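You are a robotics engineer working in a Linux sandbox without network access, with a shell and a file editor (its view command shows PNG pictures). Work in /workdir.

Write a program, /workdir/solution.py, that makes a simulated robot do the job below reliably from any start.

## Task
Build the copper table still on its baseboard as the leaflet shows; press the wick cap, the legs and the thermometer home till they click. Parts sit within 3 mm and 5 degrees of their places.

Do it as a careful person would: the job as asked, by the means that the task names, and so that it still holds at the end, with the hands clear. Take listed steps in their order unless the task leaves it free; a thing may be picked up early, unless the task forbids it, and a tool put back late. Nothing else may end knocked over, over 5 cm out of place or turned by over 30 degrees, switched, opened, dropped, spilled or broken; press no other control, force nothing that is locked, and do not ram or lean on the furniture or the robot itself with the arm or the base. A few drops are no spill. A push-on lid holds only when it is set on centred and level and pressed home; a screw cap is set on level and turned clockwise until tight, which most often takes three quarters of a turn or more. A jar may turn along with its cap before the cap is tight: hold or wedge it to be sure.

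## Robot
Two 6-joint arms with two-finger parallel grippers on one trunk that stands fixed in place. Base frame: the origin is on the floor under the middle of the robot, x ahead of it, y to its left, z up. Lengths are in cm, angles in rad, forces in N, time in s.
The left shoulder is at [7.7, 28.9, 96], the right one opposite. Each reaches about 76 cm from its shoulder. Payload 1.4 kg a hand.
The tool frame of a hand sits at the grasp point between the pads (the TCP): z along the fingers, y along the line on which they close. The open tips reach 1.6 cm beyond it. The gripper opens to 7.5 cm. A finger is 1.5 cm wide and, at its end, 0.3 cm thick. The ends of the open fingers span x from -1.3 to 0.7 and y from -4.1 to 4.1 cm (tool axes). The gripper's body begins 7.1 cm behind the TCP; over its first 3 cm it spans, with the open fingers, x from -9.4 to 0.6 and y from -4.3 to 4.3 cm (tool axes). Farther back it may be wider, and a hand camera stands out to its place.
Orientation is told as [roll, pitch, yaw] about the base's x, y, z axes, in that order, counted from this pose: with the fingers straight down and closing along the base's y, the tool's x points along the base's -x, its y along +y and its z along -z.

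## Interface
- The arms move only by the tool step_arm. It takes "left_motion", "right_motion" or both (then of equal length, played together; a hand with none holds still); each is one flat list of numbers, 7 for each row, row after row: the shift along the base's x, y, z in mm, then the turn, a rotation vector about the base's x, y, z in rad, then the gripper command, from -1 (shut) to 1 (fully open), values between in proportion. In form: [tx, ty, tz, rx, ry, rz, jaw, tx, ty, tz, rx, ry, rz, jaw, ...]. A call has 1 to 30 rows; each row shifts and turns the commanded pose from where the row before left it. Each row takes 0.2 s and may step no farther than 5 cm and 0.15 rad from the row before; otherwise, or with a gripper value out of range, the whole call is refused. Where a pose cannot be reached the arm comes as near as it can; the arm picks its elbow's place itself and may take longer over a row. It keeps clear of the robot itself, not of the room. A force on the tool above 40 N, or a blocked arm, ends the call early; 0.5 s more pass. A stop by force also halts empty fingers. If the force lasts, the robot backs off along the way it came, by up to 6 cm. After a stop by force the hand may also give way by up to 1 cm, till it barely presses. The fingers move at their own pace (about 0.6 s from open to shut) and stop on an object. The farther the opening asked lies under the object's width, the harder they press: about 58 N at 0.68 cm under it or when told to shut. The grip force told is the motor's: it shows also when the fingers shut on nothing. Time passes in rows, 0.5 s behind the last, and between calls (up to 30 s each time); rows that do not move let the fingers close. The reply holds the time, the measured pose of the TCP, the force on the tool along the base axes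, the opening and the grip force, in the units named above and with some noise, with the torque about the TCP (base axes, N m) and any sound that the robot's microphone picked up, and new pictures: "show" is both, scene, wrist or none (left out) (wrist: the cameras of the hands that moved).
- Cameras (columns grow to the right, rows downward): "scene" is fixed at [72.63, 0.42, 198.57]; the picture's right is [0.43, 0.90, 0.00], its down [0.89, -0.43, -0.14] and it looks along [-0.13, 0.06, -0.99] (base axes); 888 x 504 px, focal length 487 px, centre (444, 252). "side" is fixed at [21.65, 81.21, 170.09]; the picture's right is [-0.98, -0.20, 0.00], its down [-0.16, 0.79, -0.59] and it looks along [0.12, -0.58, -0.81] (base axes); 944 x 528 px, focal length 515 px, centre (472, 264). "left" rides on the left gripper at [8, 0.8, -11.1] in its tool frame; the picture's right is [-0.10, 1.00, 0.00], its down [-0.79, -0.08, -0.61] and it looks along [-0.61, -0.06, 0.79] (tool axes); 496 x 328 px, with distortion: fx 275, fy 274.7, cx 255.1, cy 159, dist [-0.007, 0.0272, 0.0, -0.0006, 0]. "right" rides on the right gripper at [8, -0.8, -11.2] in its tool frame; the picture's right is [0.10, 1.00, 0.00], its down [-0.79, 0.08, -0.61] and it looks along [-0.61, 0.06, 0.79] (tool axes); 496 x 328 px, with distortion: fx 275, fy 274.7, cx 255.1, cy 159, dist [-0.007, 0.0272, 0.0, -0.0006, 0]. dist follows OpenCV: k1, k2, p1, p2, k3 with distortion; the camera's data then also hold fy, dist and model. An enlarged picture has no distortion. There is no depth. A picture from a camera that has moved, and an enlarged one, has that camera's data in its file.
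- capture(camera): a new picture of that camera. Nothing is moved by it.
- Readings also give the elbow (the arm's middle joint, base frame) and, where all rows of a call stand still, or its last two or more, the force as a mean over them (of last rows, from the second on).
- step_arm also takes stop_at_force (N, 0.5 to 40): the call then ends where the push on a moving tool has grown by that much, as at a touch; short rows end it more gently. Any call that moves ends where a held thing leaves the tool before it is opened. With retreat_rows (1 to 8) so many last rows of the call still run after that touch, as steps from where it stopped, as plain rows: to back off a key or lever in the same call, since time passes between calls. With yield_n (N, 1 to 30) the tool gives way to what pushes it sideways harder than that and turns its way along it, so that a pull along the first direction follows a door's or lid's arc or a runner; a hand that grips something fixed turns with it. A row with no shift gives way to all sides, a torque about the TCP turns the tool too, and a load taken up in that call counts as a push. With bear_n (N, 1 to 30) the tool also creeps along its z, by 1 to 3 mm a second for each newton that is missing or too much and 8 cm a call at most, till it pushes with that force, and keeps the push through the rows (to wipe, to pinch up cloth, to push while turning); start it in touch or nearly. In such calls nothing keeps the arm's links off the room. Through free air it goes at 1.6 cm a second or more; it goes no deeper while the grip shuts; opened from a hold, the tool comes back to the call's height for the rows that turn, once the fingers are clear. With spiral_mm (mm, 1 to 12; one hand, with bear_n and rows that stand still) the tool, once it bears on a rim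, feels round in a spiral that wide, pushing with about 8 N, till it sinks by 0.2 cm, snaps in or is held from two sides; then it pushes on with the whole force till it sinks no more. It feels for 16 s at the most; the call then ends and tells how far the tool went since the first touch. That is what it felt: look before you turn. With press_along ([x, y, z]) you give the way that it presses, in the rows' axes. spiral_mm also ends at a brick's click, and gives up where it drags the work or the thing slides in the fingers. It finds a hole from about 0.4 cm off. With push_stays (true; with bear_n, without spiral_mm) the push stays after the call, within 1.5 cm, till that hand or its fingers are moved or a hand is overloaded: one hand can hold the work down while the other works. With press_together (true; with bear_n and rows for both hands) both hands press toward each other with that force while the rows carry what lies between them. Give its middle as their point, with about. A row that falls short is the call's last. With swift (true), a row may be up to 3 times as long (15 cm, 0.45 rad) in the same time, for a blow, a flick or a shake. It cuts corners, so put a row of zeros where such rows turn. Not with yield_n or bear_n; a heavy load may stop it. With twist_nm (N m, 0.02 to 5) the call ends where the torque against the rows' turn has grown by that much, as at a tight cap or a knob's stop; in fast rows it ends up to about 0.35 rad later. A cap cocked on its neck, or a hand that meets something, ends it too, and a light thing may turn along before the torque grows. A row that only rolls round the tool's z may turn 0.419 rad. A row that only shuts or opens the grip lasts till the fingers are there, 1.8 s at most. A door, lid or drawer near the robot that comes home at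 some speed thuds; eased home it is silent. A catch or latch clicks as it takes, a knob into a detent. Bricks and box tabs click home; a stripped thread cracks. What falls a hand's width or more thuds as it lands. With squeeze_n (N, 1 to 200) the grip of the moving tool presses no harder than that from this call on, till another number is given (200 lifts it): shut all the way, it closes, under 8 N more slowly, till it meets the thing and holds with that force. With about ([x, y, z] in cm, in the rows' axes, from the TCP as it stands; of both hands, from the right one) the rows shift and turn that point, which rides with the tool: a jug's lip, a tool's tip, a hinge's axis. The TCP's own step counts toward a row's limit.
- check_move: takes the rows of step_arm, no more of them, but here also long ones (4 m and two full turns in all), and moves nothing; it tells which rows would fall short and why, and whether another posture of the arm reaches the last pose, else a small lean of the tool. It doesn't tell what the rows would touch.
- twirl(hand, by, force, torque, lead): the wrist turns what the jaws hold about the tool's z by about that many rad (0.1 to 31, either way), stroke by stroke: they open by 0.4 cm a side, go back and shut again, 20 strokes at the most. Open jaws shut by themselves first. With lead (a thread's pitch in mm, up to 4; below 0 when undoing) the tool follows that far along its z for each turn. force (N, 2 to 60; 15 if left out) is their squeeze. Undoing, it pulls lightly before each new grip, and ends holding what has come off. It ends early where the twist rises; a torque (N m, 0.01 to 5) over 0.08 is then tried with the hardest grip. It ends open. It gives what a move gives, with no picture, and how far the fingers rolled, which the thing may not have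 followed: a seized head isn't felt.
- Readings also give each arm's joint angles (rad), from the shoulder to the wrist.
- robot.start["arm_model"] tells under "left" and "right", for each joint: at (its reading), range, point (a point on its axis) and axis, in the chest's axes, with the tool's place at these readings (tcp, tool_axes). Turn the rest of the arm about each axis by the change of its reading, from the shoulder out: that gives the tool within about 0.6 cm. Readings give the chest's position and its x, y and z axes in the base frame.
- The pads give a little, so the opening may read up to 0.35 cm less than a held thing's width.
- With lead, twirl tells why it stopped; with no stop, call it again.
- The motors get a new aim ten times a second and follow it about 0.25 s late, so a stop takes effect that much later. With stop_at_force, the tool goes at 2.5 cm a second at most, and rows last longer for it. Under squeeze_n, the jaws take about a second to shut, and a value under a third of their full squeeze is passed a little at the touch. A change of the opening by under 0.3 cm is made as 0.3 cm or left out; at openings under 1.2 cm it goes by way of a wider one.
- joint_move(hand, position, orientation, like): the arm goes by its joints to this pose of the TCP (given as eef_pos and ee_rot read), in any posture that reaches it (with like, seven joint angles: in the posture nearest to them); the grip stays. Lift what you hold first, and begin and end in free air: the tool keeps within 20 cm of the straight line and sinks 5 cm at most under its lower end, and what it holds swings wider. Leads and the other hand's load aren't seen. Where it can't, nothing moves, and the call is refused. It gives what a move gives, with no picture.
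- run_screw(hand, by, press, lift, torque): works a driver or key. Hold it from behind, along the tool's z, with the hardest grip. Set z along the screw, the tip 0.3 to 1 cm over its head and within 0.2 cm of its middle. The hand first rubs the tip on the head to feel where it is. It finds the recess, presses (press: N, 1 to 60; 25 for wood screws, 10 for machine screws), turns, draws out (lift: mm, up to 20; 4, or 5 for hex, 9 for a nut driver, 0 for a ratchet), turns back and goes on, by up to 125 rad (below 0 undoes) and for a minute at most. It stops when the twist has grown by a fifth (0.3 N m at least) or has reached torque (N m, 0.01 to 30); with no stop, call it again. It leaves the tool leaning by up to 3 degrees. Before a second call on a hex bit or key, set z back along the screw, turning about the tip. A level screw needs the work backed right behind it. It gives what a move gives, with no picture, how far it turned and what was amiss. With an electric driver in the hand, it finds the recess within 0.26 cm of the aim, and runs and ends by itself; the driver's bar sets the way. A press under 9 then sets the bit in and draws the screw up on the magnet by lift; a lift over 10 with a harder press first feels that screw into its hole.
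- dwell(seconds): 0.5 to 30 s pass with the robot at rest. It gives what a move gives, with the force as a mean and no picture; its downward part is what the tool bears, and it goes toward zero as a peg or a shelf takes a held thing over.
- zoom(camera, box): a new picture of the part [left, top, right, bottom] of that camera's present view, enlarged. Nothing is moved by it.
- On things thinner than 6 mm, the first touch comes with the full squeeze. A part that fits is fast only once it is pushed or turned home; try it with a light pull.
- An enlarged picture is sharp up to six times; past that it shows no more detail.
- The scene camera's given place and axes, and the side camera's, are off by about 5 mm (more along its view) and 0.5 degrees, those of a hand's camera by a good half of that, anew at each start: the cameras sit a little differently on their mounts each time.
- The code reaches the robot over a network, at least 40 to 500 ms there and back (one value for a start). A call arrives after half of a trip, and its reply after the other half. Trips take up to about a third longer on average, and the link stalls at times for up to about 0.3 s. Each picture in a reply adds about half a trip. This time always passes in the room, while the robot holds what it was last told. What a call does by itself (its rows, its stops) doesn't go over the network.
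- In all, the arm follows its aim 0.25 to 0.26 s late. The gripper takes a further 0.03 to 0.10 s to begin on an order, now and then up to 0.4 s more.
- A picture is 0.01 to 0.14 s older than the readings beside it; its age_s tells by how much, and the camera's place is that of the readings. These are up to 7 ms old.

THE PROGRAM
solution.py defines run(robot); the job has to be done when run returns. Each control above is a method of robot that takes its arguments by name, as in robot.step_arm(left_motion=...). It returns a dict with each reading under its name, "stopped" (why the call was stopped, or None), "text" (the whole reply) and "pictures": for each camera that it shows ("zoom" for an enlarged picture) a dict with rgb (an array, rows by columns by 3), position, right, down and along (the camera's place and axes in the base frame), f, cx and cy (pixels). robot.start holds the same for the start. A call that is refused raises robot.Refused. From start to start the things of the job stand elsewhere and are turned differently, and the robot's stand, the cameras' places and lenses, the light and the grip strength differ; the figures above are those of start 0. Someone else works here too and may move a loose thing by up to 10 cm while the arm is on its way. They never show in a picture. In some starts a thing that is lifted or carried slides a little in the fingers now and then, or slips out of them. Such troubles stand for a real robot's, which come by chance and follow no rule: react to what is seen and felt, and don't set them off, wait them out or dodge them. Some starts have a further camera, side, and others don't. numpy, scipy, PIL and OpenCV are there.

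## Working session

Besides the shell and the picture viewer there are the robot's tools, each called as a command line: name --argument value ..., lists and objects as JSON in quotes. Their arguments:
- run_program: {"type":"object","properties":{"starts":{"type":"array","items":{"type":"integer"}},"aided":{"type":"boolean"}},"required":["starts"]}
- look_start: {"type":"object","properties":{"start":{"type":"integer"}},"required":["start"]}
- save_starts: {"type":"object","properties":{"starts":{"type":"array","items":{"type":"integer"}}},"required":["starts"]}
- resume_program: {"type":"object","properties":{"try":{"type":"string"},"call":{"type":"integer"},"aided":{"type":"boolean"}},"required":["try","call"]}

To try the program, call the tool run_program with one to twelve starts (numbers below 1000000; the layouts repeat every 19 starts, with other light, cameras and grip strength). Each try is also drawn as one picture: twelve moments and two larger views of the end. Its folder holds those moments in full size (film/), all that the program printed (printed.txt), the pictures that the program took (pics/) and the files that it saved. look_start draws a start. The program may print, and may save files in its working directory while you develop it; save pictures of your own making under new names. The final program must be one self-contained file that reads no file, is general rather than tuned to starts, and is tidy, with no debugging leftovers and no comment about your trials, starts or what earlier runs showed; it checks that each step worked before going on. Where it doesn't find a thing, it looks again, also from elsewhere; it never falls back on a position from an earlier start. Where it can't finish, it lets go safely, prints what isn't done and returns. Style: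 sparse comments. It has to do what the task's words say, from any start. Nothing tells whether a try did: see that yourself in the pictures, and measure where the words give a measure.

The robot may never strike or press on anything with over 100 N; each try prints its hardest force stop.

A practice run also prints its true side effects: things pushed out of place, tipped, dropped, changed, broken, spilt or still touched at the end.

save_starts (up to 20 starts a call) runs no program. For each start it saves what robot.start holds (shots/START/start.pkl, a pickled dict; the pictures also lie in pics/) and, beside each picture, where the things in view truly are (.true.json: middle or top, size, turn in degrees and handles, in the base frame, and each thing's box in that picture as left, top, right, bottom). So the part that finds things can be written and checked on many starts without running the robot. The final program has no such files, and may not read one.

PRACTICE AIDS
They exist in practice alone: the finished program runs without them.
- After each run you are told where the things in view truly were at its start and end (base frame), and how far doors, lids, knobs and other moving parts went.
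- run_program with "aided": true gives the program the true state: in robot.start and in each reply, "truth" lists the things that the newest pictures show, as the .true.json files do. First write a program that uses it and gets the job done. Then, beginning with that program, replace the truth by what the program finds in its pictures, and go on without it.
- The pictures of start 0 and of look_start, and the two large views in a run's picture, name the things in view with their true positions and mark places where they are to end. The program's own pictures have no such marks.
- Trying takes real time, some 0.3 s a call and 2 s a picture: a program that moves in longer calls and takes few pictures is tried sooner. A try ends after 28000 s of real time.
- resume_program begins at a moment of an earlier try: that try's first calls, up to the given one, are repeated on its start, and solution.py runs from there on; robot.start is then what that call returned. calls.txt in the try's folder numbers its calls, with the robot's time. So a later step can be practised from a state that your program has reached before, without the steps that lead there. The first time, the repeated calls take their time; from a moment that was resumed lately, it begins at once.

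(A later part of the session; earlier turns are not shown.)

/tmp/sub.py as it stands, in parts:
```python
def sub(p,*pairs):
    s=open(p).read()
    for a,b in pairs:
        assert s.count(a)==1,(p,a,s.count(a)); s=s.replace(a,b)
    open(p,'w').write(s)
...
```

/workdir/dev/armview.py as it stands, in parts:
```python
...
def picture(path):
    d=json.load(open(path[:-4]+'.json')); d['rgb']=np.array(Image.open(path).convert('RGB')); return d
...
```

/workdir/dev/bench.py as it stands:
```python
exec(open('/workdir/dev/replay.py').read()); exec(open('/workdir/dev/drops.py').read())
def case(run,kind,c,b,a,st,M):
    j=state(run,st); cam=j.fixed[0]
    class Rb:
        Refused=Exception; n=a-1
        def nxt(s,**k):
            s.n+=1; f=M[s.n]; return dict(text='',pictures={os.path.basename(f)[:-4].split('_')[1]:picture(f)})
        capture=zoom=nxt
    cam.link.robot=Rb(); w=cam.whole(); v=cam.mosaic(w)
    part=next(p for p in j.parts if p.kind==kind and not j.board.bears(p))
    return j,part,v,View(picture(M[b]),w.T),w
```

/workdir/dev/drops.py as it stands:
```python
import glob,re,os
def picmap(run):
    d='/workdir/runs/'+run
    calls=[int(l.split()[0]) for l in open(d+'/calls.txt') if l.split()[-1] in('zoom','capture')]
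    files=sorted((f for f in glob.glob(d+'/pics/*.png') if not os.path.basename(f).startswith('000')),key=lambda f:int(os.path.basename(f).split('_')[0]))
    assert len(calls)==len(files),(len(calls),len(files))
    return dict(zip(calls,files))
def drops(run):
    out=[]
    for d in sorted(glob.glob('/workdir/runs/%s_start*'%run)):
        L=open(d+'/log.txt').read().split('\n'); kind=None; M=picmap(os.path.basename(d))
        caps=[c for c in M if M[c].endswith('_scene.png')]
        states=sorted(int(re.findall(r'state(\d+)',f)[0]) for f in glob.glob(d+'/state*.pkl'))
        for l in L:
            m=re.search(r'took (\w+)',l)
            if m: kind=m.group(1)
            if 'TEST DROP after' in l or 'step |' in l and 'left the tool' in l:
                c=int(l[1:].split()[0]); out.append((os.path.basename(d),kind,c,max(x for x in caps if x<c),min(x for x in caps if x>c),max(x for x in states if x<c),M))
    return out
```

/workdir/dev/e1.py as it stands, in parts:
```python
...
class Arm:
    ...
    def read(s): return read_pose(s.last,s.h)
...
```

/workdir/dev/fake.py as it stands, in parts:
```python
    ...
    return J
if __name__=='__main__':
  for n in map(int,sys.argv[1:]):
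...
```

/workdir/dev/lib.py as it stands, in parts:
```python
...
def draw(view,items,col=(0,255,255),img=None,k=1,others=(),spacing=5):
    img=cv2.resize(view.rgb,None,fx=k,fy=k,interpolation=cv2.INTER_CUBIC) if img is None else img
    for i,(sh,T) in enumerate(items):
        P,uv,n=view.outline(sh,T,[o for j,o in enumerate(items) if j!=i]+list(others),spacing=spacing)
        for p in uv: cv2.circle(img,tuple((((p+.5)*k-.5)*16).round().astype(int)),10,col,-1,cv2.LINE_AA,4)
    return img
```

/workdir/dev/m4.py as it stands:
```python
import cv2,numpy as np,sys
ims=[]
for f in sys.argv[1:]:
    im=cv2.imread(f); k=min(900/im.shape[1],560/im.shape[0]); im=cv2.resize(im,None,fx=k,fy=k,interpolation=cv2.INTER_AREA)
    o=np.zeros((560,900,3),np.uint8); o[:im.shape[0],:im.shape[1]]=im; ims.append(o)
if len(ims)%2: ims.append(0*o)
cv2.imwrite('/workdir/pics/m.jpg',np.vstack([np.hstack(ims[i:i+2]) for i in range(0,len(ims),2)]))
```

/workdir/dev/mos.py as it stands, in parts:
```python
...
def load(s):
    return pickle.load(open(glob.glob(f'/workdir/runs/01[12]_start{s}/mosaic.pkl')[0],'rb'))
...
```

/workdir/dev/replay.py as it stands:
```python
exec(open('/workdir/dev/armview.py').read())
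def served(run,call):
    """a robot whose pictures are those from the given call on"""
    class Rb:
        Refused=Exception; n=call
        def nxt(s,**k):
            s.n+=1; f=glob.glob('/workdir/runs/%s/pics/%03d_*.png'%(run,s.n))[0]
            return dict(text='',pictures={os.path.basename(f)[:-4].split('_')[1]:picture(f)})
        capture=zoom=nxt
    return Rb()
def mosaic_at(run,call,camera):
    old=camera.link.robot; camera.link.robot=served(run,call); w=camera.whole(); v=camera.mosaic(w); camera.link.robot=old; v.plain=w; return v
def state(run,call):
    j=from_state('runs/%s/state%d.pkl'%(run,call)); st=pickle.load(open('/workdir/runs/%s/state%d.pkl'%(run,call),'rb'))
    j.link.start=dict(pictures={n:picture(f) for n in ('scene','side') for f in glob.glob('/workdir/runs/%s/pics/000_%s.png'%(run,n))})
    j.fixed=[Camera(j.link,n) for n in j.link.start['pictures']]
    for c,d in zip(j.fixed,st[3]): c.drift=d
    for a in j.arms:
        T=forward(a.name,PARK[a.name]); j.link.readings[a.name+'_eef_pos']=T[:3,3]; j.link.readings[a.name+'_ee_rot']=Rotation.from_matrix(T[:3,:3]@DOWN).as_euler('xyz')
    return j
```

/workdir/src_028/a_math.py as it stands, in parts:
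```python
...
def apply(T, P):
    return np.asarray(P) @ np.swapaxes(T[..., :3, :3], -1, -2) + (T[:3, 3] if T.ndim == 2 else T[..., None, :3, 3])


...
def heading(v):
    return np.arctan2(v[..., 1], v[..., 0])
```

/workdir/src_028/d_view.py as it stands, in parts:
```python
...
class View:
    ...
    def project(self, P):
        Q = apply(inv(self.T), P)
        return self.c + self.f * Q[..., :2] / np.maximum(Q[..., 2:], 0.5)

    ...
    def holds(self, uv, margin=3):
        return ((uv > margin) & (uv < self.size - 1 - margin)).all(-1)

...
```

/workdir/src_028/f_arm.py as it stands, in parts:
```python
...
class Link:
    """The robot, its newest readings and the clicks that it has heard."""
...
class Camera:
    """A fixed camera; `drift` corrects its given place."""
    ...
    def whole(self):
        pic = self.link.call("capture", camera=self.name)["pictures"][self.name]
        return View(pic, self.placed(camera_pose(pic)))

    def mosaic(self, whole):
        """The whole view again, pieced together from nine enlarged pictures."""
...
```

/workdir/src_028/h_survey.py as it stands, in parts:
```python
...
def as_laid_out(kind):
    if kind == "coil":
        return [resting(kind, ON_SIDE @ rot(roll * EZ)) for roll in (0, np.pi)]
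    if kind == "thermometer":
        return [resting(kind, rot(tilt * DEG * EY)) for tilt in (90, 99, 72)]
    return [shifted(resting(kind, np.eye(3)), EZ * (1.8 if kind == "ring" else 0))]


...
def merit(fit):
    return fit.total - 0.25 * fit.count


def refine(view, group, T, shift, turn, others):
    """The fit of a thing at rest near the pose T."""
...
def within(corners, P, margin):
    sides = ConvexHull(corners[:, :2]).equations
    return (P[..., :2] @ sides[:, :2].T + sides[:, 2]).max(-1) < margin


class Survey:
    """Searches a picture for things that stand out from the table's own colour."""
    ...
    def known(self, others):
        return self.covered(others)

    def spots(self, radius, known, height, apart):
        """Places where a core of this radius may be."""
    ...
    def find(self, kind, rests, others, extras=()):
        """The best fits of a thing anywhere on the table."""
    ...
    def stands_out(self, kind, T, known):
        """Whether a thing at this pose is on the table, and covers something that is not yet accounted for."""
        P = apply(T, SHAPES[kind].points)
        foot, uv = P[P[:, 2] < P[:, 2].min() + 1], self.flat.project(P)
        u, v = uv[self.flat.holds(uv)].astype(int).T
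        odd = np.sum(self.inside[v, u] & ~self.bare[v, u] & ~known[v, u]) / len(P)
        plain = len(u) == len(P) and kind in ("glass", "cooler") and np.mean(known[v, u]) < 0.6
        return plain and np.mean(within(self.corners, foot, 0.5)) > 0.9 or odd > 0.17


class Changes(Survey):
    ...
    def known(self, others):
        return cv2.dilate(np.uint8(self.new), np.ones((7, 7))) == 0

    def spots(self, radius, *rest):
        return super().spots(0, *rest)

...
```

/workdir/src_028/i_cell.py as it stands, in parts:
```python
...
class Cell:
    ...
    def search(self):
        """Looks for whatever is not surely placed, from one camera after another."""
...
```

```bash
cd /workdir; awk '/STEP thermometer 0/{f=1} f{print} /STEP head/{if(f)exit}' runs/028_start69/log.txt | grep -v "trim\|register" | cut -c1-150 | sed 's/  */ /g' | head -150
```

```text
[791 1365s] STEP thermometer 0 real 2419 cpu 477 mem 324
[791 1365s] choose thermometer 2.48 right lean 84 z 5.0
[794 1376s] seek#531 spot thermometer score 0.37 n 201 strain 0.5 [ 1.4 1.8 -0.5 -1.6 -0.5 0.1]
[797 1381s] seek#532 spot thermometer score 0.41 n 239 strain 0.3 [-0.1 -0.5 0.4 -0. 0. 0.2]
[805 1394s] seek#533 gauge thermometer score 0.50 n 167 strain 0.1 [-0.2 0.3 0.5 -0.2 -0.1 0.3]
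[805 1394s] took thermometer w 3.45 local [ 1.4 0.1 -3.2 0.1 0.4 -0.1]
[809 1404s] seek#534 gauge thermometer score 0.70 n 173 strain 0.3 [-0.3 0.6 -0.9 0.4 -0.3 -0.1]
[809 1404s] carried thermometer w 3.45 lean 84
[810 1411s] post left
[812 1411s] seek#537 gauge thermometer score 0.71 n 128 strain 0.0 [ 0.1 -0. 0.3 0.1 -0. -0. ]
[814 1411s] seek#540 measure thermometer score 0.49 n 223 strain 2.9 [ 1.7 0.4 2. -0.9 0.1 0. ]
[814 1411s] measure [ 0.9 -1.4 51.3 -0.9 0.3 -0.3]
[818 1422s] seek#543 gauge thermometer score 0.71 n 158 strain 0.3 [ 0.3 -0.6 -0.2 -0.1 0. 0. ]
[820 1422s] seek#546 measure thermometer score 0.48 n 263 strain 2.2 [ 0.1 0.6 0.5 -1. 0.1 0. ]
[820 1422s] measure [ 0.3 -0.9 43.4 -0.8 0.2 0.1]
[823 1431s] seek#549 measure thermometer score 0.51 n 92 strain 0.4 [-0.5 0.2 -0.1 0. -0.1 0. ]
[823 1431s] seek#550 gauge thermometer score 0.65 n 247 strain 0.9 [-0.6 0.3 0.4 -0.5 -1.1 0. ]
[823 1431s] measure [-0.8 -0.8 39.3 -1. -0.8 -0. ]
[826 1438s] seek#553 measure thermometer score 0.64 n 105 strain 0.1 [ 0.5 -0.2 0.2 -0. -0. -0. ]
[826 1438s] seek#554 gauge thermometer score 0.66 n 266 strain 0.1 [-0.1 0.3 0. -0.1 -0. -0. ]
[826 1438s] measure [ 0.9 -0.7 41.2 0.4 -0.7 0.1]
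[829 1446s] seek#557 gauge thermometer score 0.70 n 155 strain 0.4 [ 0.2 -0.1 0.2 0.3 0.8 0. ]
[831 1446s] seek#560 measure thermometer score 0.45 n 288 strain 1.9 [ 1. -1.4 -0.6 -0.6 0.6 0. ]
[831 1446s] measure [ 0. -1.9 42.2 0.2 1.3 0.2]
[834 1457s] seek#563 measure thermometer score 0.58 n 91 strain 0.4 [-0.8 0.4 -0.3 0. -0.1 -0. ]
[834 1457s] seek#564 gauge thermometer score 0.66 n 235 strain 0.2 [-0.1 -0.2 -0.1 0.1 -0.4 0. ]
[834 1457s] measure [-0.4 1.2 37.7 0.3 -0.1 -0. ]
[837 1462s] seek#567 measure thermometer score 0.64 n 112 strain 1.0 [ 0. 0.1 -0.3 -0. -0.1 -0. ]
[837 1462s] seek#568 gauge thermometer score 0.66 n 261 strain 0.1 [ 0. 0.3 -0.2 0. 0.1 -0. ]
[837 1462s] measure [-0.3 1.5 38. 0.5 -0.3 -0. ]
[843 1470s] lower False 3.8 F [-1.4, 0.1, 2.4]
[845 1470s] seek#571 measure thermometer score 0.63 n 68 strain 0.1 [ 0.4 -0.1 0.1 0. -0. -0. ]
[845 1470s] seek#572 gauge thermometer score 0.67 n 199 strain 0.1 [-0.2 0.4 0.1 -0.1 0. -0. ]
[845 1470s] measure [ 0. -0. 24.5 1.1 -1.8 -0.8]
[845 1470s] enter True
[846 1474s] bear 3 dev [ 0.7 -0.7 10.7 0.5 -1.3 -0.4] F [-1.6, -1.1, 4.6] [-0.1, 0.12, 0.0] lean 85
[847 1477s] stroke 14 True dev [ 0. -0.3 4.3 0.4 -0.9 -0.1]
[848 1480s] stroke 19 True dev [-0.3 -0.1 1.8 0.3 -0.6 0.1]
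[849 1485s] stroke 24 True dev [-0.5 1.4 -4.9 -0.9 1.1 1.1]
[850 1488s] step | stopped in row 13 (right hand): the arm was blocked; the commanded pose is now the measured one / stopped in row 13 (right hand)
[850 1488s] !! stroke the right arm was stopped: stopped in row 13 (right hand): the arm was blocked; the commanded pose is now the measured one
[852 1488s] seek#575 measure thermometer score 0.63 n 56 strain 0.5 [-0.1 0.1 -0.3 -0. 0. -0. ]
[852 1488s] seek#576 gauge thermometer score 0.68 n 178 strain 0.1 [ 0.1 -0. -0.1 0. 0.4 0. ]
[852 1488s] measure [ 0.1 0.1 15.5 0.6 -1.1 0.8]
[852 1488s] pressed False
[855 1492s] seek#579 gauge thermometer score 0.61 n 115 strain 0.1 [-0.2 -0.2 -0.4 -0. 0.3 0. ]
[857 1492s] seek#582 measure thermometer score 0.44 n 145 strain 0.8 [ 1.4 -0.7 -1.5 0.2 0.1 -0. ]
[857 1492s] measure [-2.3 -1.1 27.9 -1.2 2.3 2.2]
[862 1504s] seek#585 gauge thermometer score 0.57 n 162 strain 0.0 [ 0.1 -0. -0.1 -0.1 0. -0. ]
[864 1504s] seek#588 measure thermometer score 0.74 n 82 strain 0.6 [-1. 1.4 -0.8 0. -0.1 0. ]
[864 1504s] measure [-1.7 1.3 45.3 0. -0.6 -0.3]
[867 1513s] seek#591 gauge thermometer score 0.55 n 160 strain 0.2 [-0.3 -0. 0.3 -0.1 0.1 0. ]
[869 1513s] seek#594 measure thermometer score 0.74 n 76 strain 0.1 [-0.4 0.5 -0.6 0.1 -0. 0. ]
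[869 1513s] measure [-2.7 0.6 41. -0.2 -0.2 -0.1]
[872 1521s] seek#597 gauge thermometer score 0.55 n 161 strain 0.0 [ 0.2 -0.1 -0.2 -0. -0.1 -0. ]
[874 1521s] seek#600 measure thermometer score 0.77 n 73 strain 0.0 [-0.2 0. -0.3 0.1 -0. -0. ]
[874 1521s] measure [-0.9 -0.3 38.7 -0. -0.1 0.2]
[877 1528s] seek#603 gauge thermometer score 0.56 n 161 strain 0.0 [ 0. 0. 0. 0.1 -0. -0. ]
[879 1528s] seek#606 measure thermometer score 0.77 n 73 strain 0.2 [ 0.9 -0.5 0.1 0.1 0. 0. ]
[879 1528s] measure [ 0.4 -1.2 39.1 0.1 -0.1 0.2]
[882 1538s] seek#609 gauge thermometer score 0.55 n 161 strain 0.0 [-0.1 -0. 0. -0. 0. 0. ]
[884 1538s] seek#612 measure thermometer score 0.78 n 69 strain 0.0 [-0. -0.2 -0.1 0.1 -0. 0. ]
[884 1538s] measure [ 1.7 0.6 41.3 0.7 -0.3 0.7]
[887 1546s] seek#615 gauge thermometer score 0.57 n 162 strain 0.0 [ 0. 0.2 -0.1 -0.1 0. -0. ]
[889 1546s] seek#618 measure thermometer score 0.71 n 70 strain 0.1 [ 0.5 -0.2 -0.2 0.2 0. -0. ]
[889 1546s] measure [ 0.5 -0.2 38.9 1. 0.4 0.6]
[894 1558s] lower False 3.89 F [2.7, 2.3, -0.2]
[896 1558s] seek#621 gauge thermometer score 0.67 n 136 strain 0.0 [-0.1 0. 0.3 -0. 0.1 0. ]
[898 1558s] seek#624 measure thermometer score 0.45 n 130 strain 0.4 [-1.4 -0.1 0.5 0.1 0. 0. ]
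[898 1558s] measure [ 1.1 1. 27.5 2. -0.5 0.5]
[898 1558s] enter True
[899 1565s] bear 3 dev [ 0.4 -0.4 11.9 0.7 -1.2 -0. ] F [0.0, 3.8, 7.0] [-0.11, 0.29, 0.03] lean 84
[900 1568s] stroke 14 True dev [-1.3 -2. 6.6 0.7 -0.7 -0.3]
[901 1572s] stroke 19 True dev [-1.3 0. 2.7 0.4 0.2 0.7]
[902 1577s] stroke 24 True dev [-1.5 -1. 1.8 0.3 -0. 0.6]
[903 1582s] stroke 29 True dev [-1.3 -0.2 1. 0. 0.5 1. ]
[904 1584s] bear 0 dev [ 0.3 0.1 1.4 0.1 -0.2 -0. ] F [1.5, 1.1, -0.6] [0.02, 0.01, 0.02] lean 83
[906 1584s] seek#627 gauge thermometer score 0.65 n 145 strain 0.3 [ 0.2 0.5 -0. -0.2 -0.3 -0. ]
[908 1584s] seek#630 measure thermometer score 0.44 n 133 strain 0.4 [-0. -1.5 0.2 0. -0.2 -0. ]
[908 1584s] measure [ 0.3 0. 27.8 2.1 -0.7 1.4]
[908 1584s] pressed False
[910 1592s] post left
[912 1592s] seek#633 gauge thermometer score 0.53 n 130 strain 0.1 [ 0.4 -0.5 0.3 -0.1 -0. 0. ]
[914 1592s] seek#636 measure thermometer score 0.73 n 68 strain 0.4 [ 0.9 1.3 -0.2 0.1 0. 0. ]
[914 1592s] measure [ 0.3 -1.3 48.2 1.6 -0.2 1.3]
[917 1606s] lower True 0.31 F [0.5, 0.9, -0.6]
[920 1607s] seek#639 gauge thermometer score 0.55 n 158 strain 0.0 [-0. -0.1 -0. -0. 0. 0. ]
[922 1607s] seek#642 measure thermometer score 0.40 n 179 strain 0.9 [ 0.6 -0.3 -2.2 0. -0.1 -0. ]
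[922 1607s] measure [ 0.2 -0.7 36. -0.3 0.5 -0.3]
[925 1616s] seek#645 gauge thermometer score 0.55 n 158 strain 0.0 [ 0.1 -0. -0.1 0.1 -0.1 -0. ]
[927 1616s] seek#648 measure thermometer score 0.40 n 178 strain 0.1 [ 0.6 0.2 -0.7 0. 0. -0. ]
[927 1616s] measure [ 1.3 0.5 38.5 0.1 0.2 -0.3]
[930 1625s] seek#651 gauge thermometer score 0.55 n 157 strain 0.1 [-0.4 -0. 0.1 0.1 0.1 0. ]
[932 1625s] seek#654 measure thermometer score 0.37 n 175 strain 0.2 [-0.4 0.8 -0.1 -0.1 -0.2 -0. ]
[932 1625s] measure [-1. 0.7 37.9 0.3 0.5 -0.5]
[935 1638s] seek#657 gauge thermometer score 0.60 n 149 strain 0.1 [-0.1 0.1 -0.3 -0.2 -0. -0. ]
[937 1638s] seek#660 measure thermometer score 0.41 n 164 strain 1.1 [ 0.4 -0.4 -2.2 -0.1 -0.3 -0. ]
[937 1638s] measure [ 1.3 0.4 33.5 -0.3 -0.4 -0.3]
[940 1646s] seek#663 gauge thermometer score 0.56 n 163 strain 0.1 [ 0.2 0.2 -0.3 -0. -0. -0. ]
[942 1646s] seek#666 measure thermometer score 0.40 n 182 strain 0.8 [ 0.3 -0.1 -2.1 0.1 0.2 0. ]
[942 1646s] measure [ 1. -0.4 36.5 -0.2 -0.5 -0.1]
[945 1653s] seek#669 gauge thermometer score 0.59 n 151 strain 0.1 [-0.1 -0.3 0.4 -0.1 -0. 0. ]
[947 1653s] seek#672 measure thermometer score 0.39 n 175 strain 2.5 [ 1. -0.3 -2.1 -0.4 -0.8 0. ]
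[947 1653s] measure [ 0. -2.6 35.1 -1.3 -0.5 0.3]
[955 1666s] lower False 3.51 F [0.7, 1.8, -1.2]
[957 1666s] seek#675 measure thermometer score 0.50 n 113 strain 0.9 [-1. 0.4 -0.1 0. 0. 0. ]
[957 1666s] seek#676 gauge thermometer score 0.60 n 242 strain 0.3 [ 0. 0.4 -0.2 0.4 0.3 -0. ]
[957 1666s] measure [ 0.3 -0.5 17.9 -0.5 -0.7 0.4]
[957 1666s] enter True
[958 1670s] bear 3 dev [ 1. 1.9 -0.7 0.8 -0.2 0.7] F [3.2, 1.9, 1.9] [-0.02, 0.01, 0.04] lean 85
[959 1674s] stroke 14 True dev [ 0.5 1.9 -1.1 1.1 -0.3 0.9]
[960 1677s] stroke 19 True dev [ 0.8 1.4 -0.6 1.2 0. 1.5]
[961 1682s] stroke 24 True dev [-0.1 1.5 -0.2 1.3 0.3 2. ]
[962 1687s] stroke 29 True dev [-0.2 1.1 -0.1 1.4 0.3 1.9]
[963 1689s] bear 0 dev [ 0.2 -0.1 2.5 0.6 -0.3 -0.1] F [3.8, 4.2, -1.6] [0.01, 0.03, 0.06] lean 84
[965 1689s] seek#679 measure thermometer score 0.47 n 114 strain 3.0 [ 1.2 -0.4 -0.1 -0. -0. -0. ]
[965 1689s] seek#680 gauge thermometer score 0.61 n 240 strain 0.3 [-0.1 -0.1 -0. -0.3 -0.7 -0. ]
[965 1689s] measure [ 0.3 -0. 16.6 1.1 -1.1 2.1]
[965 1689s] pressed False
[968 1693s] seek#683 gauge thermometer score 0.54 n 132 strain 0.1 [ 0.5 -0.3 0. -0. -0.3 0. ]
[970 1693s] seek#686 measure thermometer score 0.37 n 128 strain 0.6 [-1.1 -0.1 1.5 0.2 0.1 0. ]
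[970 1693s] measure [-0.8 -0.6 49.5 0.9 -1. 2.2]
[976 1715s] seek#689 gauge thermometer score 0.56 n 160 strain 0.2 [-0.3 0. 0.3 -0.2 0.1 0. ]
[978 1715s] seek#692 measure thermometer score 0.36 n 182 strain 2.1 [-0.6 1.7 -2.8 0.2 0.4 -0. ]
[978 1715s] measure [-1.1 1.8 41.3 -0.1 0.6 -0.1]
[981 1724s] seek#695 gauge thermometer score 0.56 n 159 strain 0.0 [ 0. 0.1 0.1 -0. -0. -0. ]
[983 1724s] seek#698 measure thermometer score 0.34 n 171 strain 0.2 [-0.7 0.1 0.7 0.1 -0.1 -0. ]
[983 1724s] measure [-0.6 1.6 43.1 0. -0.1 -0.6]
[986 1734s] seek#701 gauge thermometer score 0.60 n 146 strain 0.1 [ 0. 0.2 -0.1 -0.1 0.1 -0. ]
[988 1734s] seek#704 measure thermometer score 0.42 n 169 strain 0.4 [ 0.6 -0.8 -1.2 0.1 -0. -0. ]
[988 1734s] measure [ 0.4 -0.9 32.4 -1.1 0.1 -0.6]
[991 1743s] seek#707 gauge thermometer score 0.60 n 147 strain 0.0 [ 0. -0.1 0.2 0. -0. 0. ]
[993 1743s] seek#710 measure thermometer score 0.43 n 175 strain 0.5 [ 0.3 0.3 -0.8 -0.2 -0.4 0. ]
[993 1743s] measure [ 0.5 -1.2 35. -1.2 -0.3 -0.6]
[996 1752s] seek#713 gauge thermometer score 0.57 n 164 strain 0.1 [ 0.2 0.1 -0.3 -0. 0. -0. ]
[998 1752s] seek#716 measure thermometer score 0.37 n 174 strain 0.1 [ 0.2 0.4 -0.2 0. -0.1 0. ]
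[998 1752s] measure [ 0.9 0.9 41.4 -0. -1.2 -0.2]
[1001 1760s] seek#719 gauge thermometer score 0.56 n 161 strain 0.0 [-0.2 0. 0.2 -0.1 0. 0. ]
[1003 1760s] seek#722 measure thermometer score 0.35 n 185 strain 1.2 [ 0.9 -0.5 -2.3 -0. -0.3 0. ]
[1003 1760s] measure [ 0.3 0.1 37.6 -0.3 -0.8 -0. ]
[1010 1772s] lower False 3.76 F [-0.4, -2.1, 1.4]
[1012 1772s] seek#725 gauge thermometer score 0.68 n 124 strain 0.2 [ 0.4 -0.5 0.2 0. -0.1 0. ]
[1014 1772s] seek#728 measure thermometer score 0.64 n 70 strain 2.3 [ 1.7 -1.2 0.8 0.1 -0. 0. ]
[1014 1772s] measure [ 3.3 -1.9 17.8 0.4 -2.4 -0.5]
[1014 1772s] enter True
[1015 1779s] bear 3 dev [-0.2 -0.8 7.8 -0. -0.6 0.2] F [4.0, 3.8, 6.7] [-0.26, 0.36, 0.05] lean 85
[1016 1782s] stroke 14 True dev [-1.7 -1.2 3.8 0.2 0.1 0.3]
[1017 1786s] stroke 19 True dev [-2.2 -1.1 2.3 -0.2 0.7 0.6]
[1018 1790s] stroke 24 True dev [-2. -1.3 0.8 -0.3 0.7 0.4]
[1019 1794s] step | stopped in row 13 (right hand): the arm was blocked; the commanded pose is now the measured one / stopped in row 13 (right hand
```

```bash
cd /workdir; ls runs/028_start71/pics | head -8; python3 dev/m4.py runs/028_start71/pics/002_scene.png runs/028_start71/pics/012_side.png 2>/dev/null || python3 dev/m4.py $(ls runs/028_start71/pics/*_scene.png | sed -n 2p) $(ls runs/028_start71/pics/*_side.png | sed -n 2p)
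```

```text
000_left.json
000_left.png
000_right.json
000_right.png
000_scene.json
000_scene.png
000_side.json
000_side.png
```

View /workdir/pics/m.jpg

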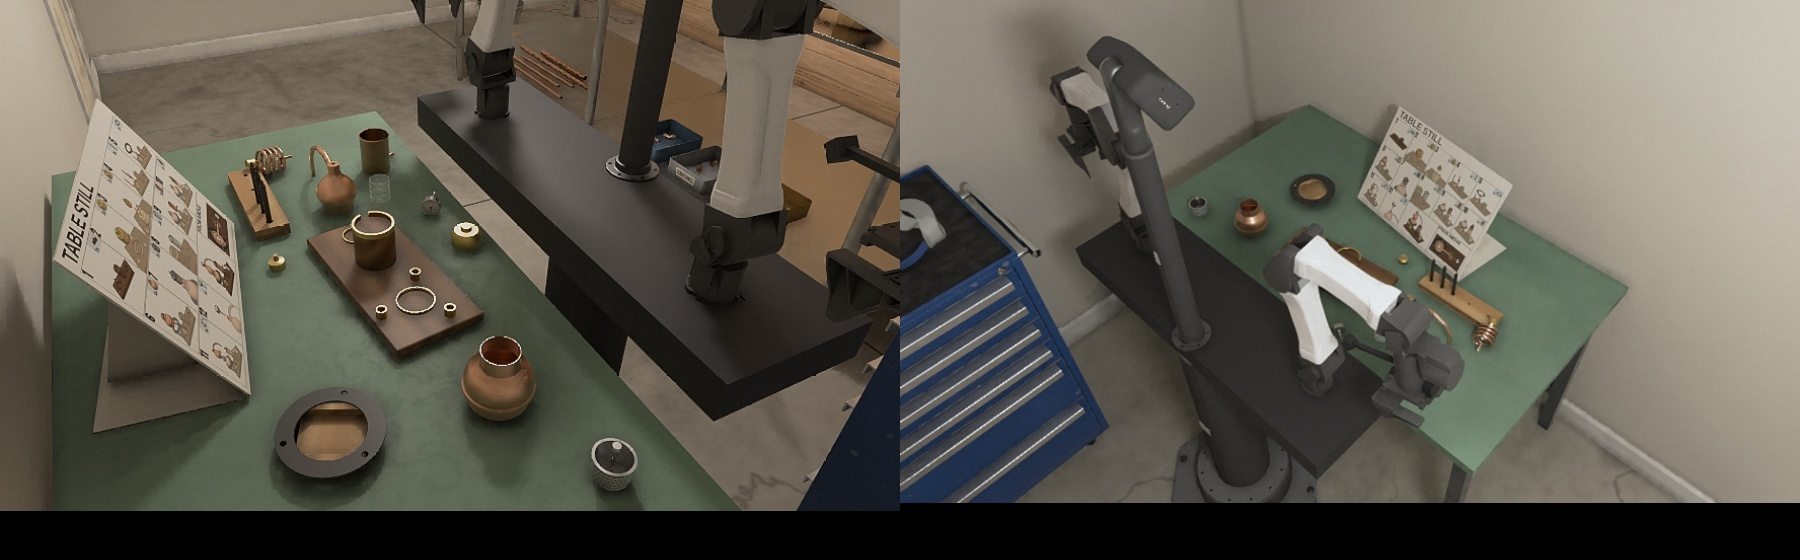

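```bash
cd /workdir; cat > /tmp/t7.py <<'E'
exec(open('/workdir/dev/bench.py').read())
def first_view(run,name='scene'):
    M=picmap(run); c=min(x for x in M if M[x].endswith('_%s.png'%name))
    class Rb:
        Refused=Exception; n=c-1
        def nxt(s,**k):
            s.n+=1; f=M[s.n]; return dict(text='',pictures={os.path.basename(f)[:-4].split('_')[1]:picture(f)})
        capture=zoom=nxt
    class L: pass
    link=Link.__new__(Link); link.robot=Rb(); link.clicks=0; link.start=dict(pictures={name:picture('/workdir/runs/%s/pics/000_%s.png'%(run,name))})
    cam=Camera(link,name); return cam.mosaic(cam.whole())
if __name__ in('x','__main__') and len(sys.argv)>1:
    v=first_view(sys.argv[1]); sv=Survey(v); print(v.eye,sv.pixel)
    fits=sv.find('leaflet',as_laid_out('leaflet'),[])
    for f in fits: print('%.2f %d merit %.1f'%(f.score,f.count,merit(f)),f.T[:3,3],np.degrees(heading(f.T[:,0])))
    img=draw(v,[(SHAPES['leaflet'],max(fits,key=merit).T)],spacing=9); img=cv2.resize(img,None,fx=.5,fy=.5,interpolation=cv2.INTER_AREA)
    m=cv2.resize(np.uint8(sv.bare*120+sv.inside*100),img.shape[1::-1]); cv2.imwrite('/workdir/pics/m.jpg',np.vstack([img[...,::-1],np.dstack([m]*3)]))
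    print(sv.spots(3.5,sv.known([]),79,12))
E
python3 /tmp/t7.py 028_start71
```

```text
[ 66.08  74.86 141.94] 0.05812953004456378
0.37 438 merit 50.9 [71.35 -6.29 74.06] -63.04741875184159
0.33 279 merit 23.5 [15.9  -0.82 74.06] -90.95401381345849
0.52 306 merit 82.6 [20.49  9.21 73.91] -90.86732021096238
0.16 385 merit -33.1 [ 74.04 -12.73  73.86] -60.8088280128133
0.45 292 merit 57.5 [20.49  3.35 73.88] -90.90752516896845
0.19 572 merit -36.4 [47.   24.25 74.18] -100.11937330487281
[array([ 63.71, -46.55,   0.  ]), array([ 72.56, -33.17,   0.  ]), array([39.04,  0.49,  0.  ]), array([69.53, -9.16,  0.  ]), array([65.11, 14.84,  0.  ]), array([45.34, 26.43,  0.  ]), array([77.41,  6.91,  0.  ])]
```

View /workdir/pics/m.jpg

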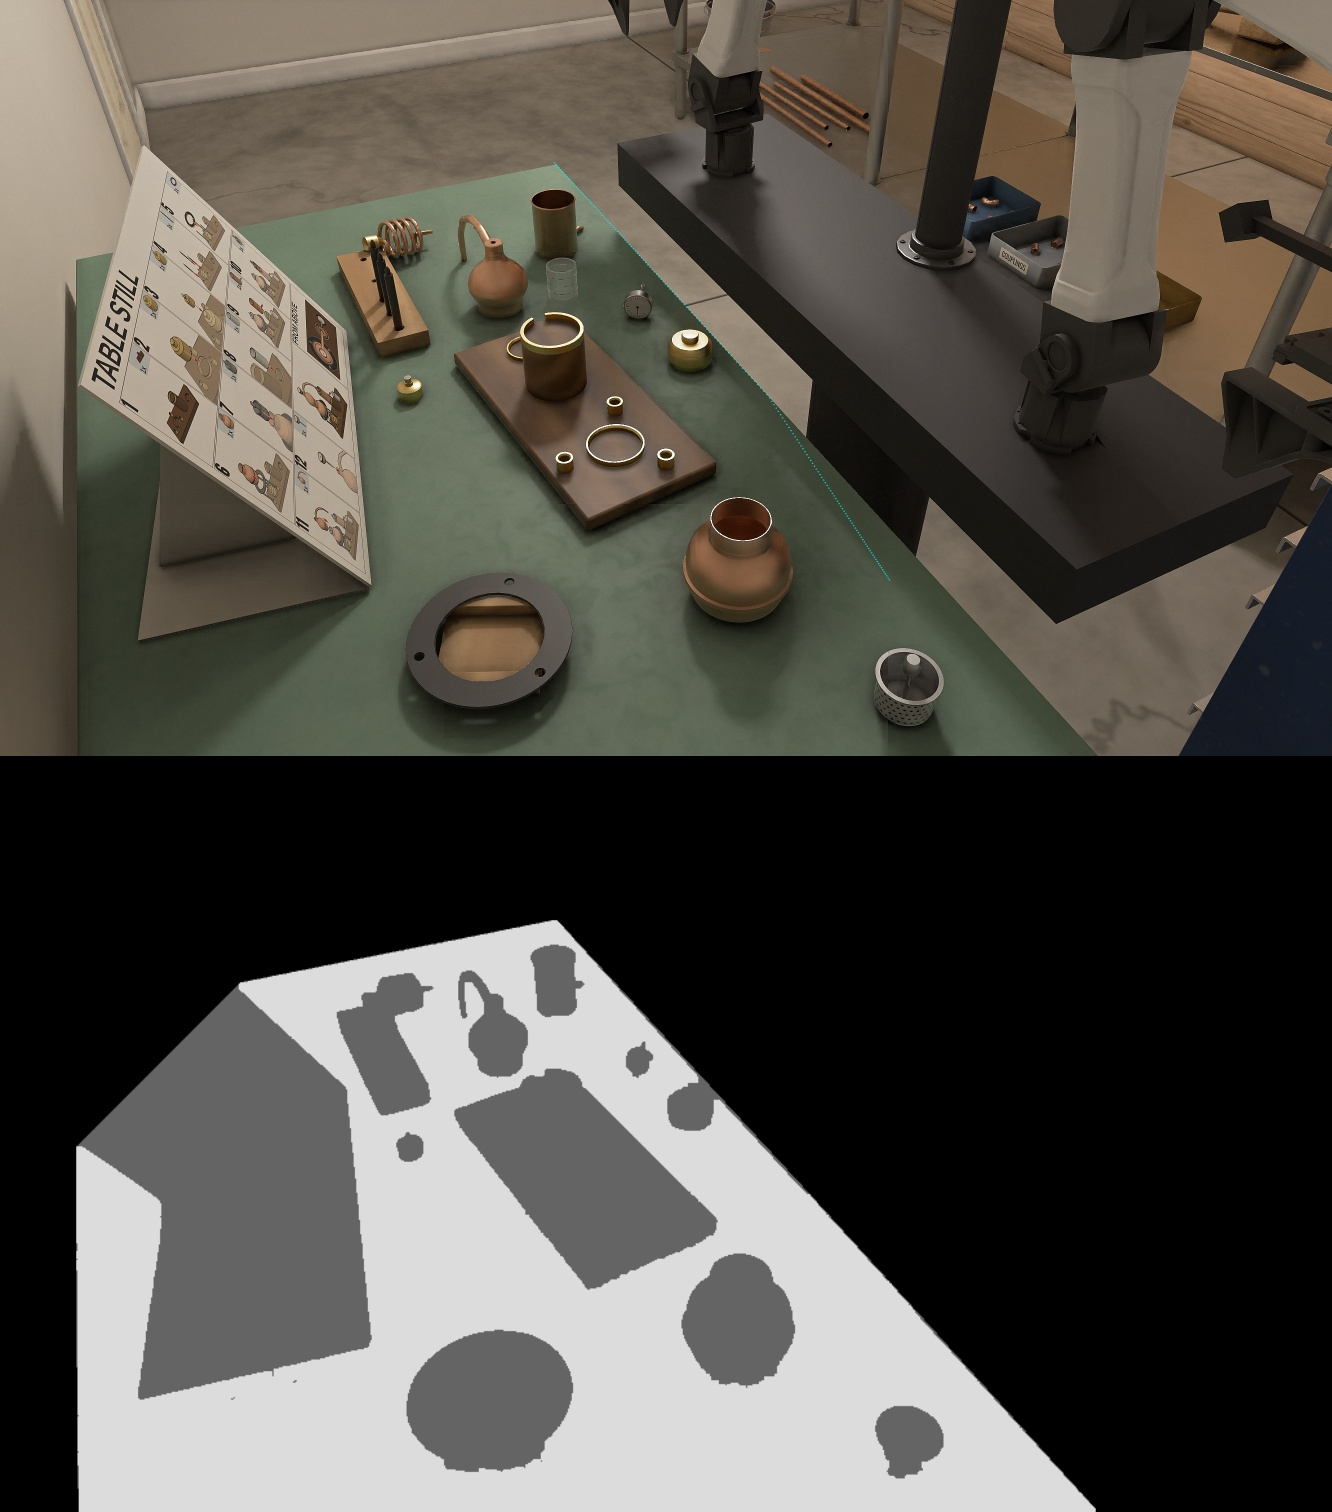

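```bash
cd /workdir; cat > /tmp/t8.py <<'E'
import sys; a=sys.argv; sys.argv=a[:1]; exec(open('/tmp/t7.py').read())
v=first_view('028_start71'); sv=Survey(v); sh=SHAPES['leaflet']
T=dict(pickle.load(open('/workdir/dev/sv_scene33.pkl','rb')))['leaflet']; print(T[:3,3],np.degrees(heading(T[:,0])))
f=refine(v,[(sh,np.eye(4))],T,1,2,[]); print('%.2f %d'%(f.score,f.count),f.T[:3,3],np.degrees(heading(f.T[:,0])))
old=sv.stands_out
def so(kind,T,known):
    uv=sv.flat.project(apply(T,SHAPES[kind].points)); u,w=uv[sv.flat.holds(uv)].astype(int).T; b=sv.bare[w,u].mean()
    r=old(kind,T,known) and b<0.12
    if r: print('  cand',T[:2,3],'%.0f'%np.degrees(heading(T[:,0])),'bare %.2f'%b)
    return r
sv.stands_out=so
for f in sv.find('leaflet',as_laid_out('leaflet'),[]): print('%.2f %d merit %.1f'%(f.score,f.count,merit(f)),f.T[:3,3],np.degrees(heading(f.T[:,0])))
E
python3 /tmp/t8.py
```

```text
[ 61.6  -10.43  73.78] -97.76621014601426
0.71 544 [ 60.08 -12.19  73.62] -99.20664120022288
  cand [60.26 -7.45] -96 bare 0.07
  cand [ 60.85 -14.02] -102 bare 0.04
  cand [ 59.74 -10.08] -102 bare 0.05
  cand [ 77.46 -16.65] 114 bare 0.08
  cand [ 59.26 -15.9 ] -96 bare 0.03
  cand [ 78.56 -18.7 ] 114 bare 0.07
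0.70 546 merit 244.3 [ 60.09 -12.05  73.7 ] -99.17295269580568
0.74 544 merit 267.6 [ 60.06 -12.36  73.75] -99.45233688569631
0.75 546 merit 270.9 [ 60.06 -12.37  73.75] -99.45309567521832
0.16 516 merit -46.2 [ 76.06 -16.71  74.07] 114.41849128463299
0.25 536 merit -1.1 [ 59.85 -14.51  73.75] -96.96303094692972
0.28 502 merit 13.3 [ 78.15 -19.69  74.04] 117.27853377778553
```

```bash
cd /workdir; python3 - <<'E'
exec(open('dev/sub.py').read())
sub('src/h_survey.py',('''        return plain and np.mean(within(self.corners, foot, 0.5)) > 0.9 or odd > 0.17
''','''        if kind in ("leaflet", "baseboard") and self.bare[v, u].sum() > 0.15 * len(u):
            return False
        return plain and np.mean(within(self.corners, foot, 0.5)) > 0.9 or odd > 0.17
'''))
E
cd runs/028_start69; python3 ../../dev/m4.py fits/571.jpg fits/575.jpg fits/576.jpg fits/630.jpg fits/627.jpg fits/679.jpg; cd ../..; ls -la pics/m.jpg runs/028_start69/pics/m.jpg 2>/dev/null; cat dev/m4.py
```

```text
-rw-r--r-- 1 agent agent 409923 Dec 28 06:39 pics/m.jpg
import cv2,numpy as np,sys
ims=[]
for f in sys.argv[1:]:
    im=cv2.imread(f); k=min(900/im.shape[1],560/im.shape[0]); im=cv2.resize(im,None,fx=k,fy=k,interpolation=cv2.INTER_AREA)
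    o=np.zeros((560,900,3),np.uint8); o[:im.shape[0],:im.shape[1]]=im; ims.append(o)
if len(ims)%2: ims.append(0*o)
cv2.imwrite('/workdir/pics/m.jpg',np.vstack([np.hstack(ims[i:i+2]) for i in range(0,len(ims),2)]))
```

View /workdir/pics/m.jpg

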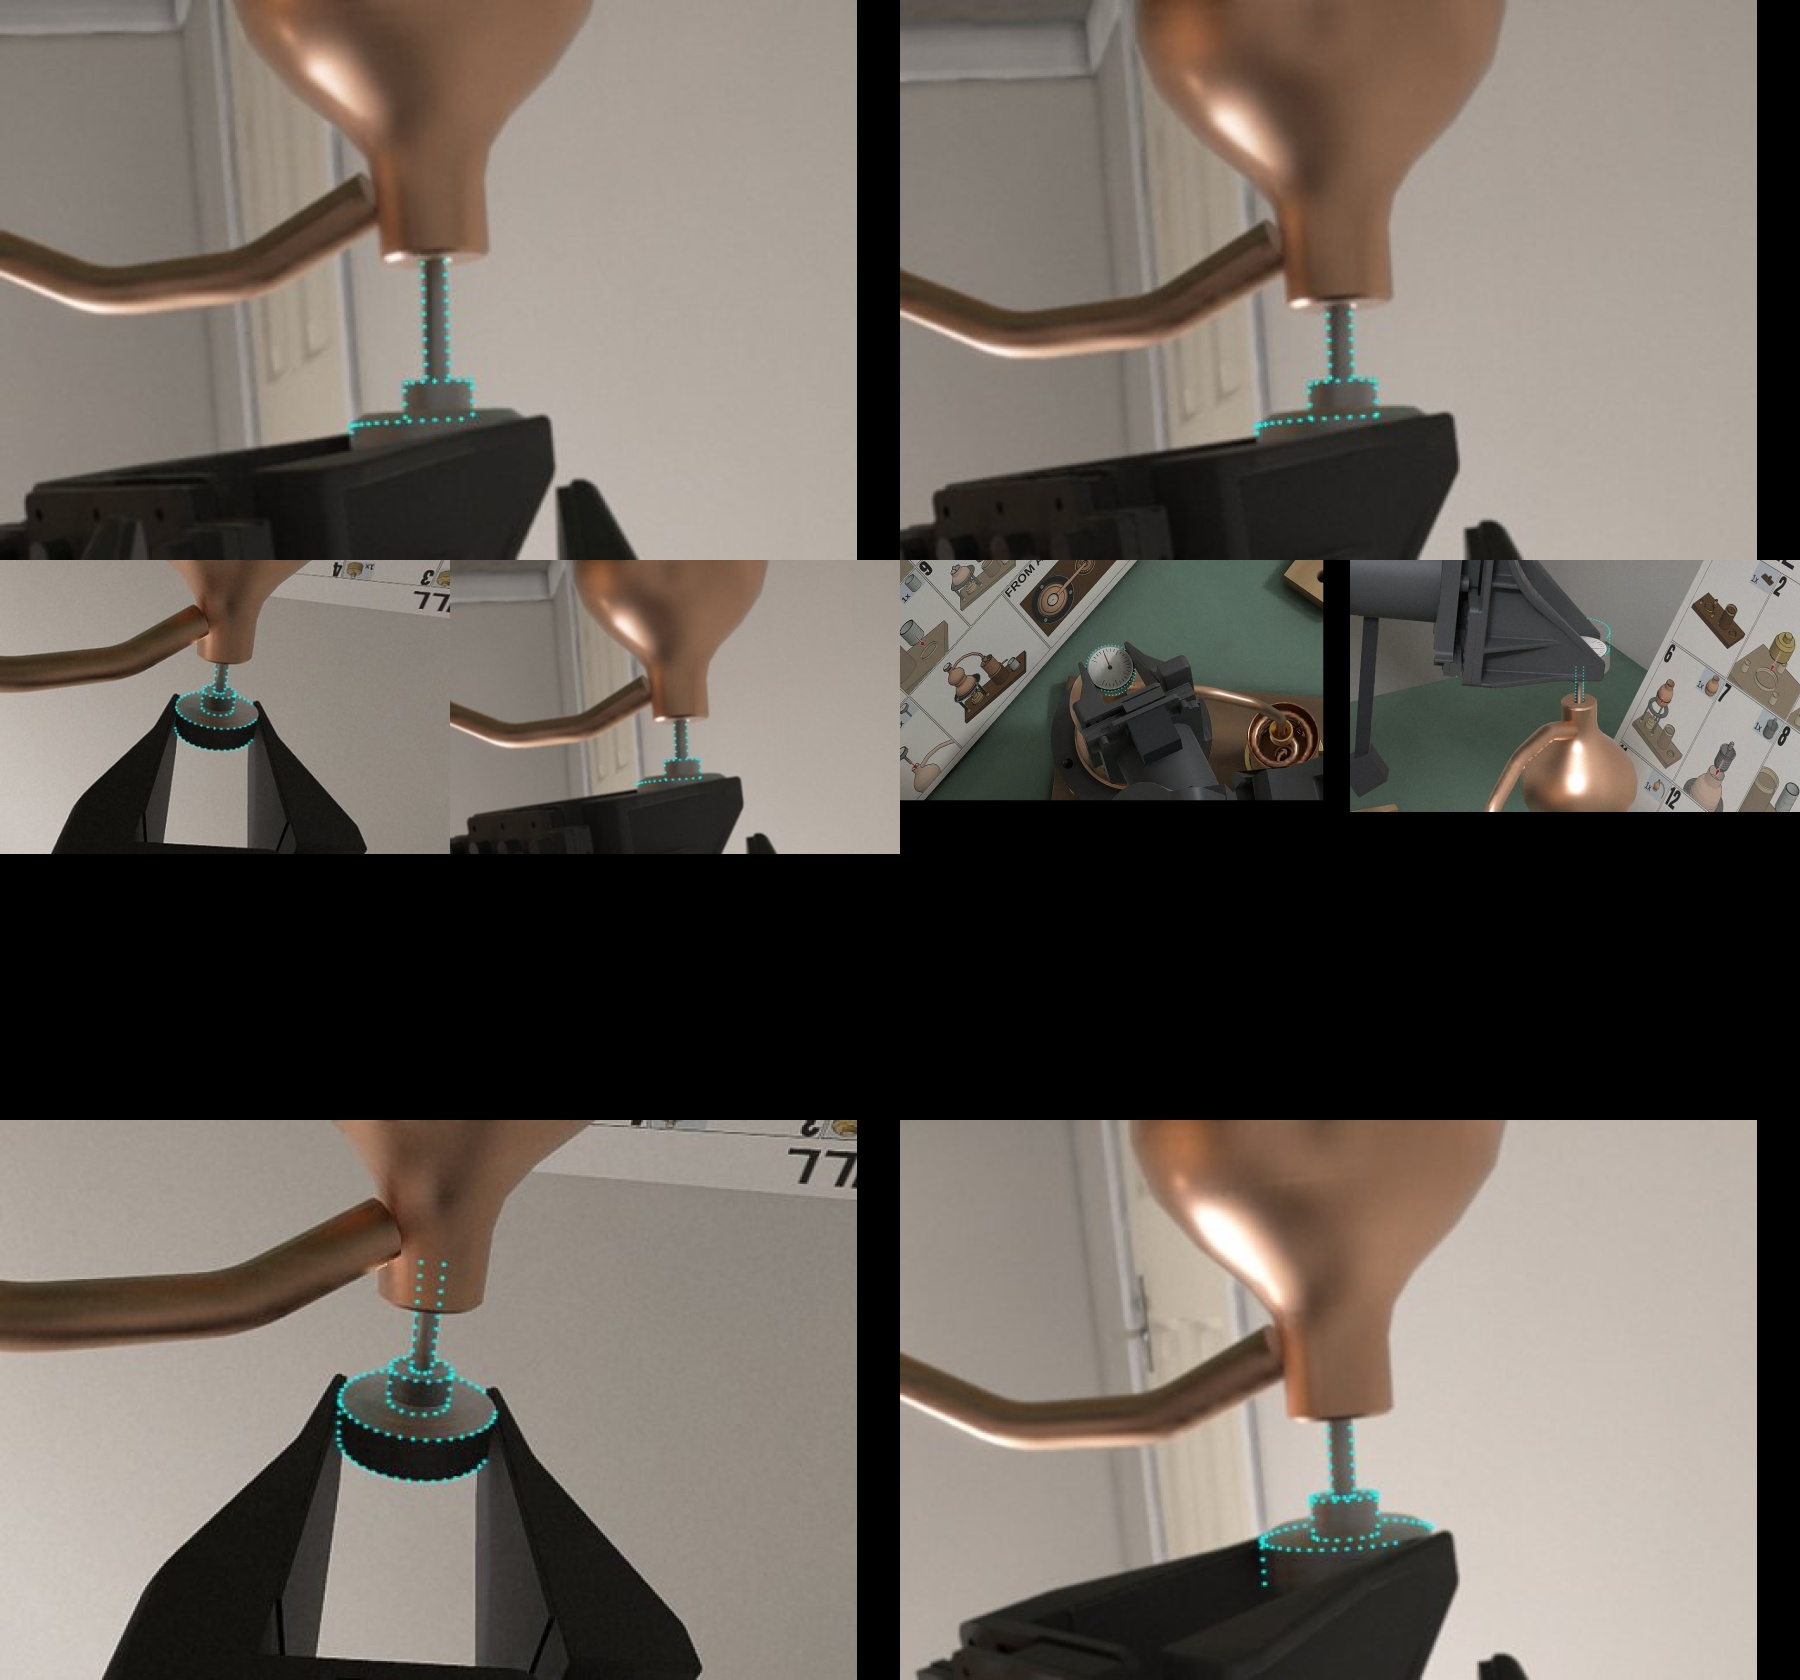

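```bash
cd /workdir; cat > dev/presses.py <<'E'
import glob,re,sys
kind=sys.argv[1]
for d in sorted(sum((glob.glob('/workdir/runs/%s_start*'%r) for r in sys.argv[2:]),[])):
    L=open(d+'/log.txt').read().split('\n'); cur=None; ms=[]; out=''; lean=''
    for l in L:
        m=re.search(r'carried (\w+) .* lean (\d+)',l)
        if m: cur,lean=m.groups()
        if cur!=kind: continue
        m=re.search(r'\] +measure \[(.*)\]',l)
        if m: ms.append([float(x) for x in m.group(1).split()])
        m=re.search(r'lower (\w+) ([\d.]+) F',l)
        if m and ms: pre=ms[-1]; low=m.group(1)[0]
        if 'enter True' in l: out+=' | L%s pre(%.1f %.1f;%.1f %.1f)%s h%.0f(%.1f %.1f)'%(lean,*pre[:2],*pre[3:5],low,ms[-1][2],*ms[-1][3:5])
        if 'enter False' in l: out+=' | X'
        m=re.search(r'stroke (\d+) \w+ dev \[(.*)\]',l)
        if m: out+=' %s:%.0f'%(m.group(1),float(m.group(2).split()[2]))
        if 'heard' in l and ('snap' in l or 'click' in l): out+='*'
        if 'blocked' in l and 'step |' in l: out+=' BLK'
        if 'pressed' in l: out+=' '+l.split()[-1][0]
    if out: print(d[-11:],out)
E
python3 dev/presses.py thermometer 022 023 024 025 026 027 028
```

```text
Traceback (most recent call last):
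  File "/workdir/dev/presses.py", line 4, in <module>
    L=open(d+'/log.txt').read().split('\n'); cur=None; ms=[]; out=''; lean=''
      ~~~~^^^^^^^^^^^^^^
FileNotFoundError: [Errno 2] No such file or directory: '/workdir/runs/022_start0/log.txt'
```

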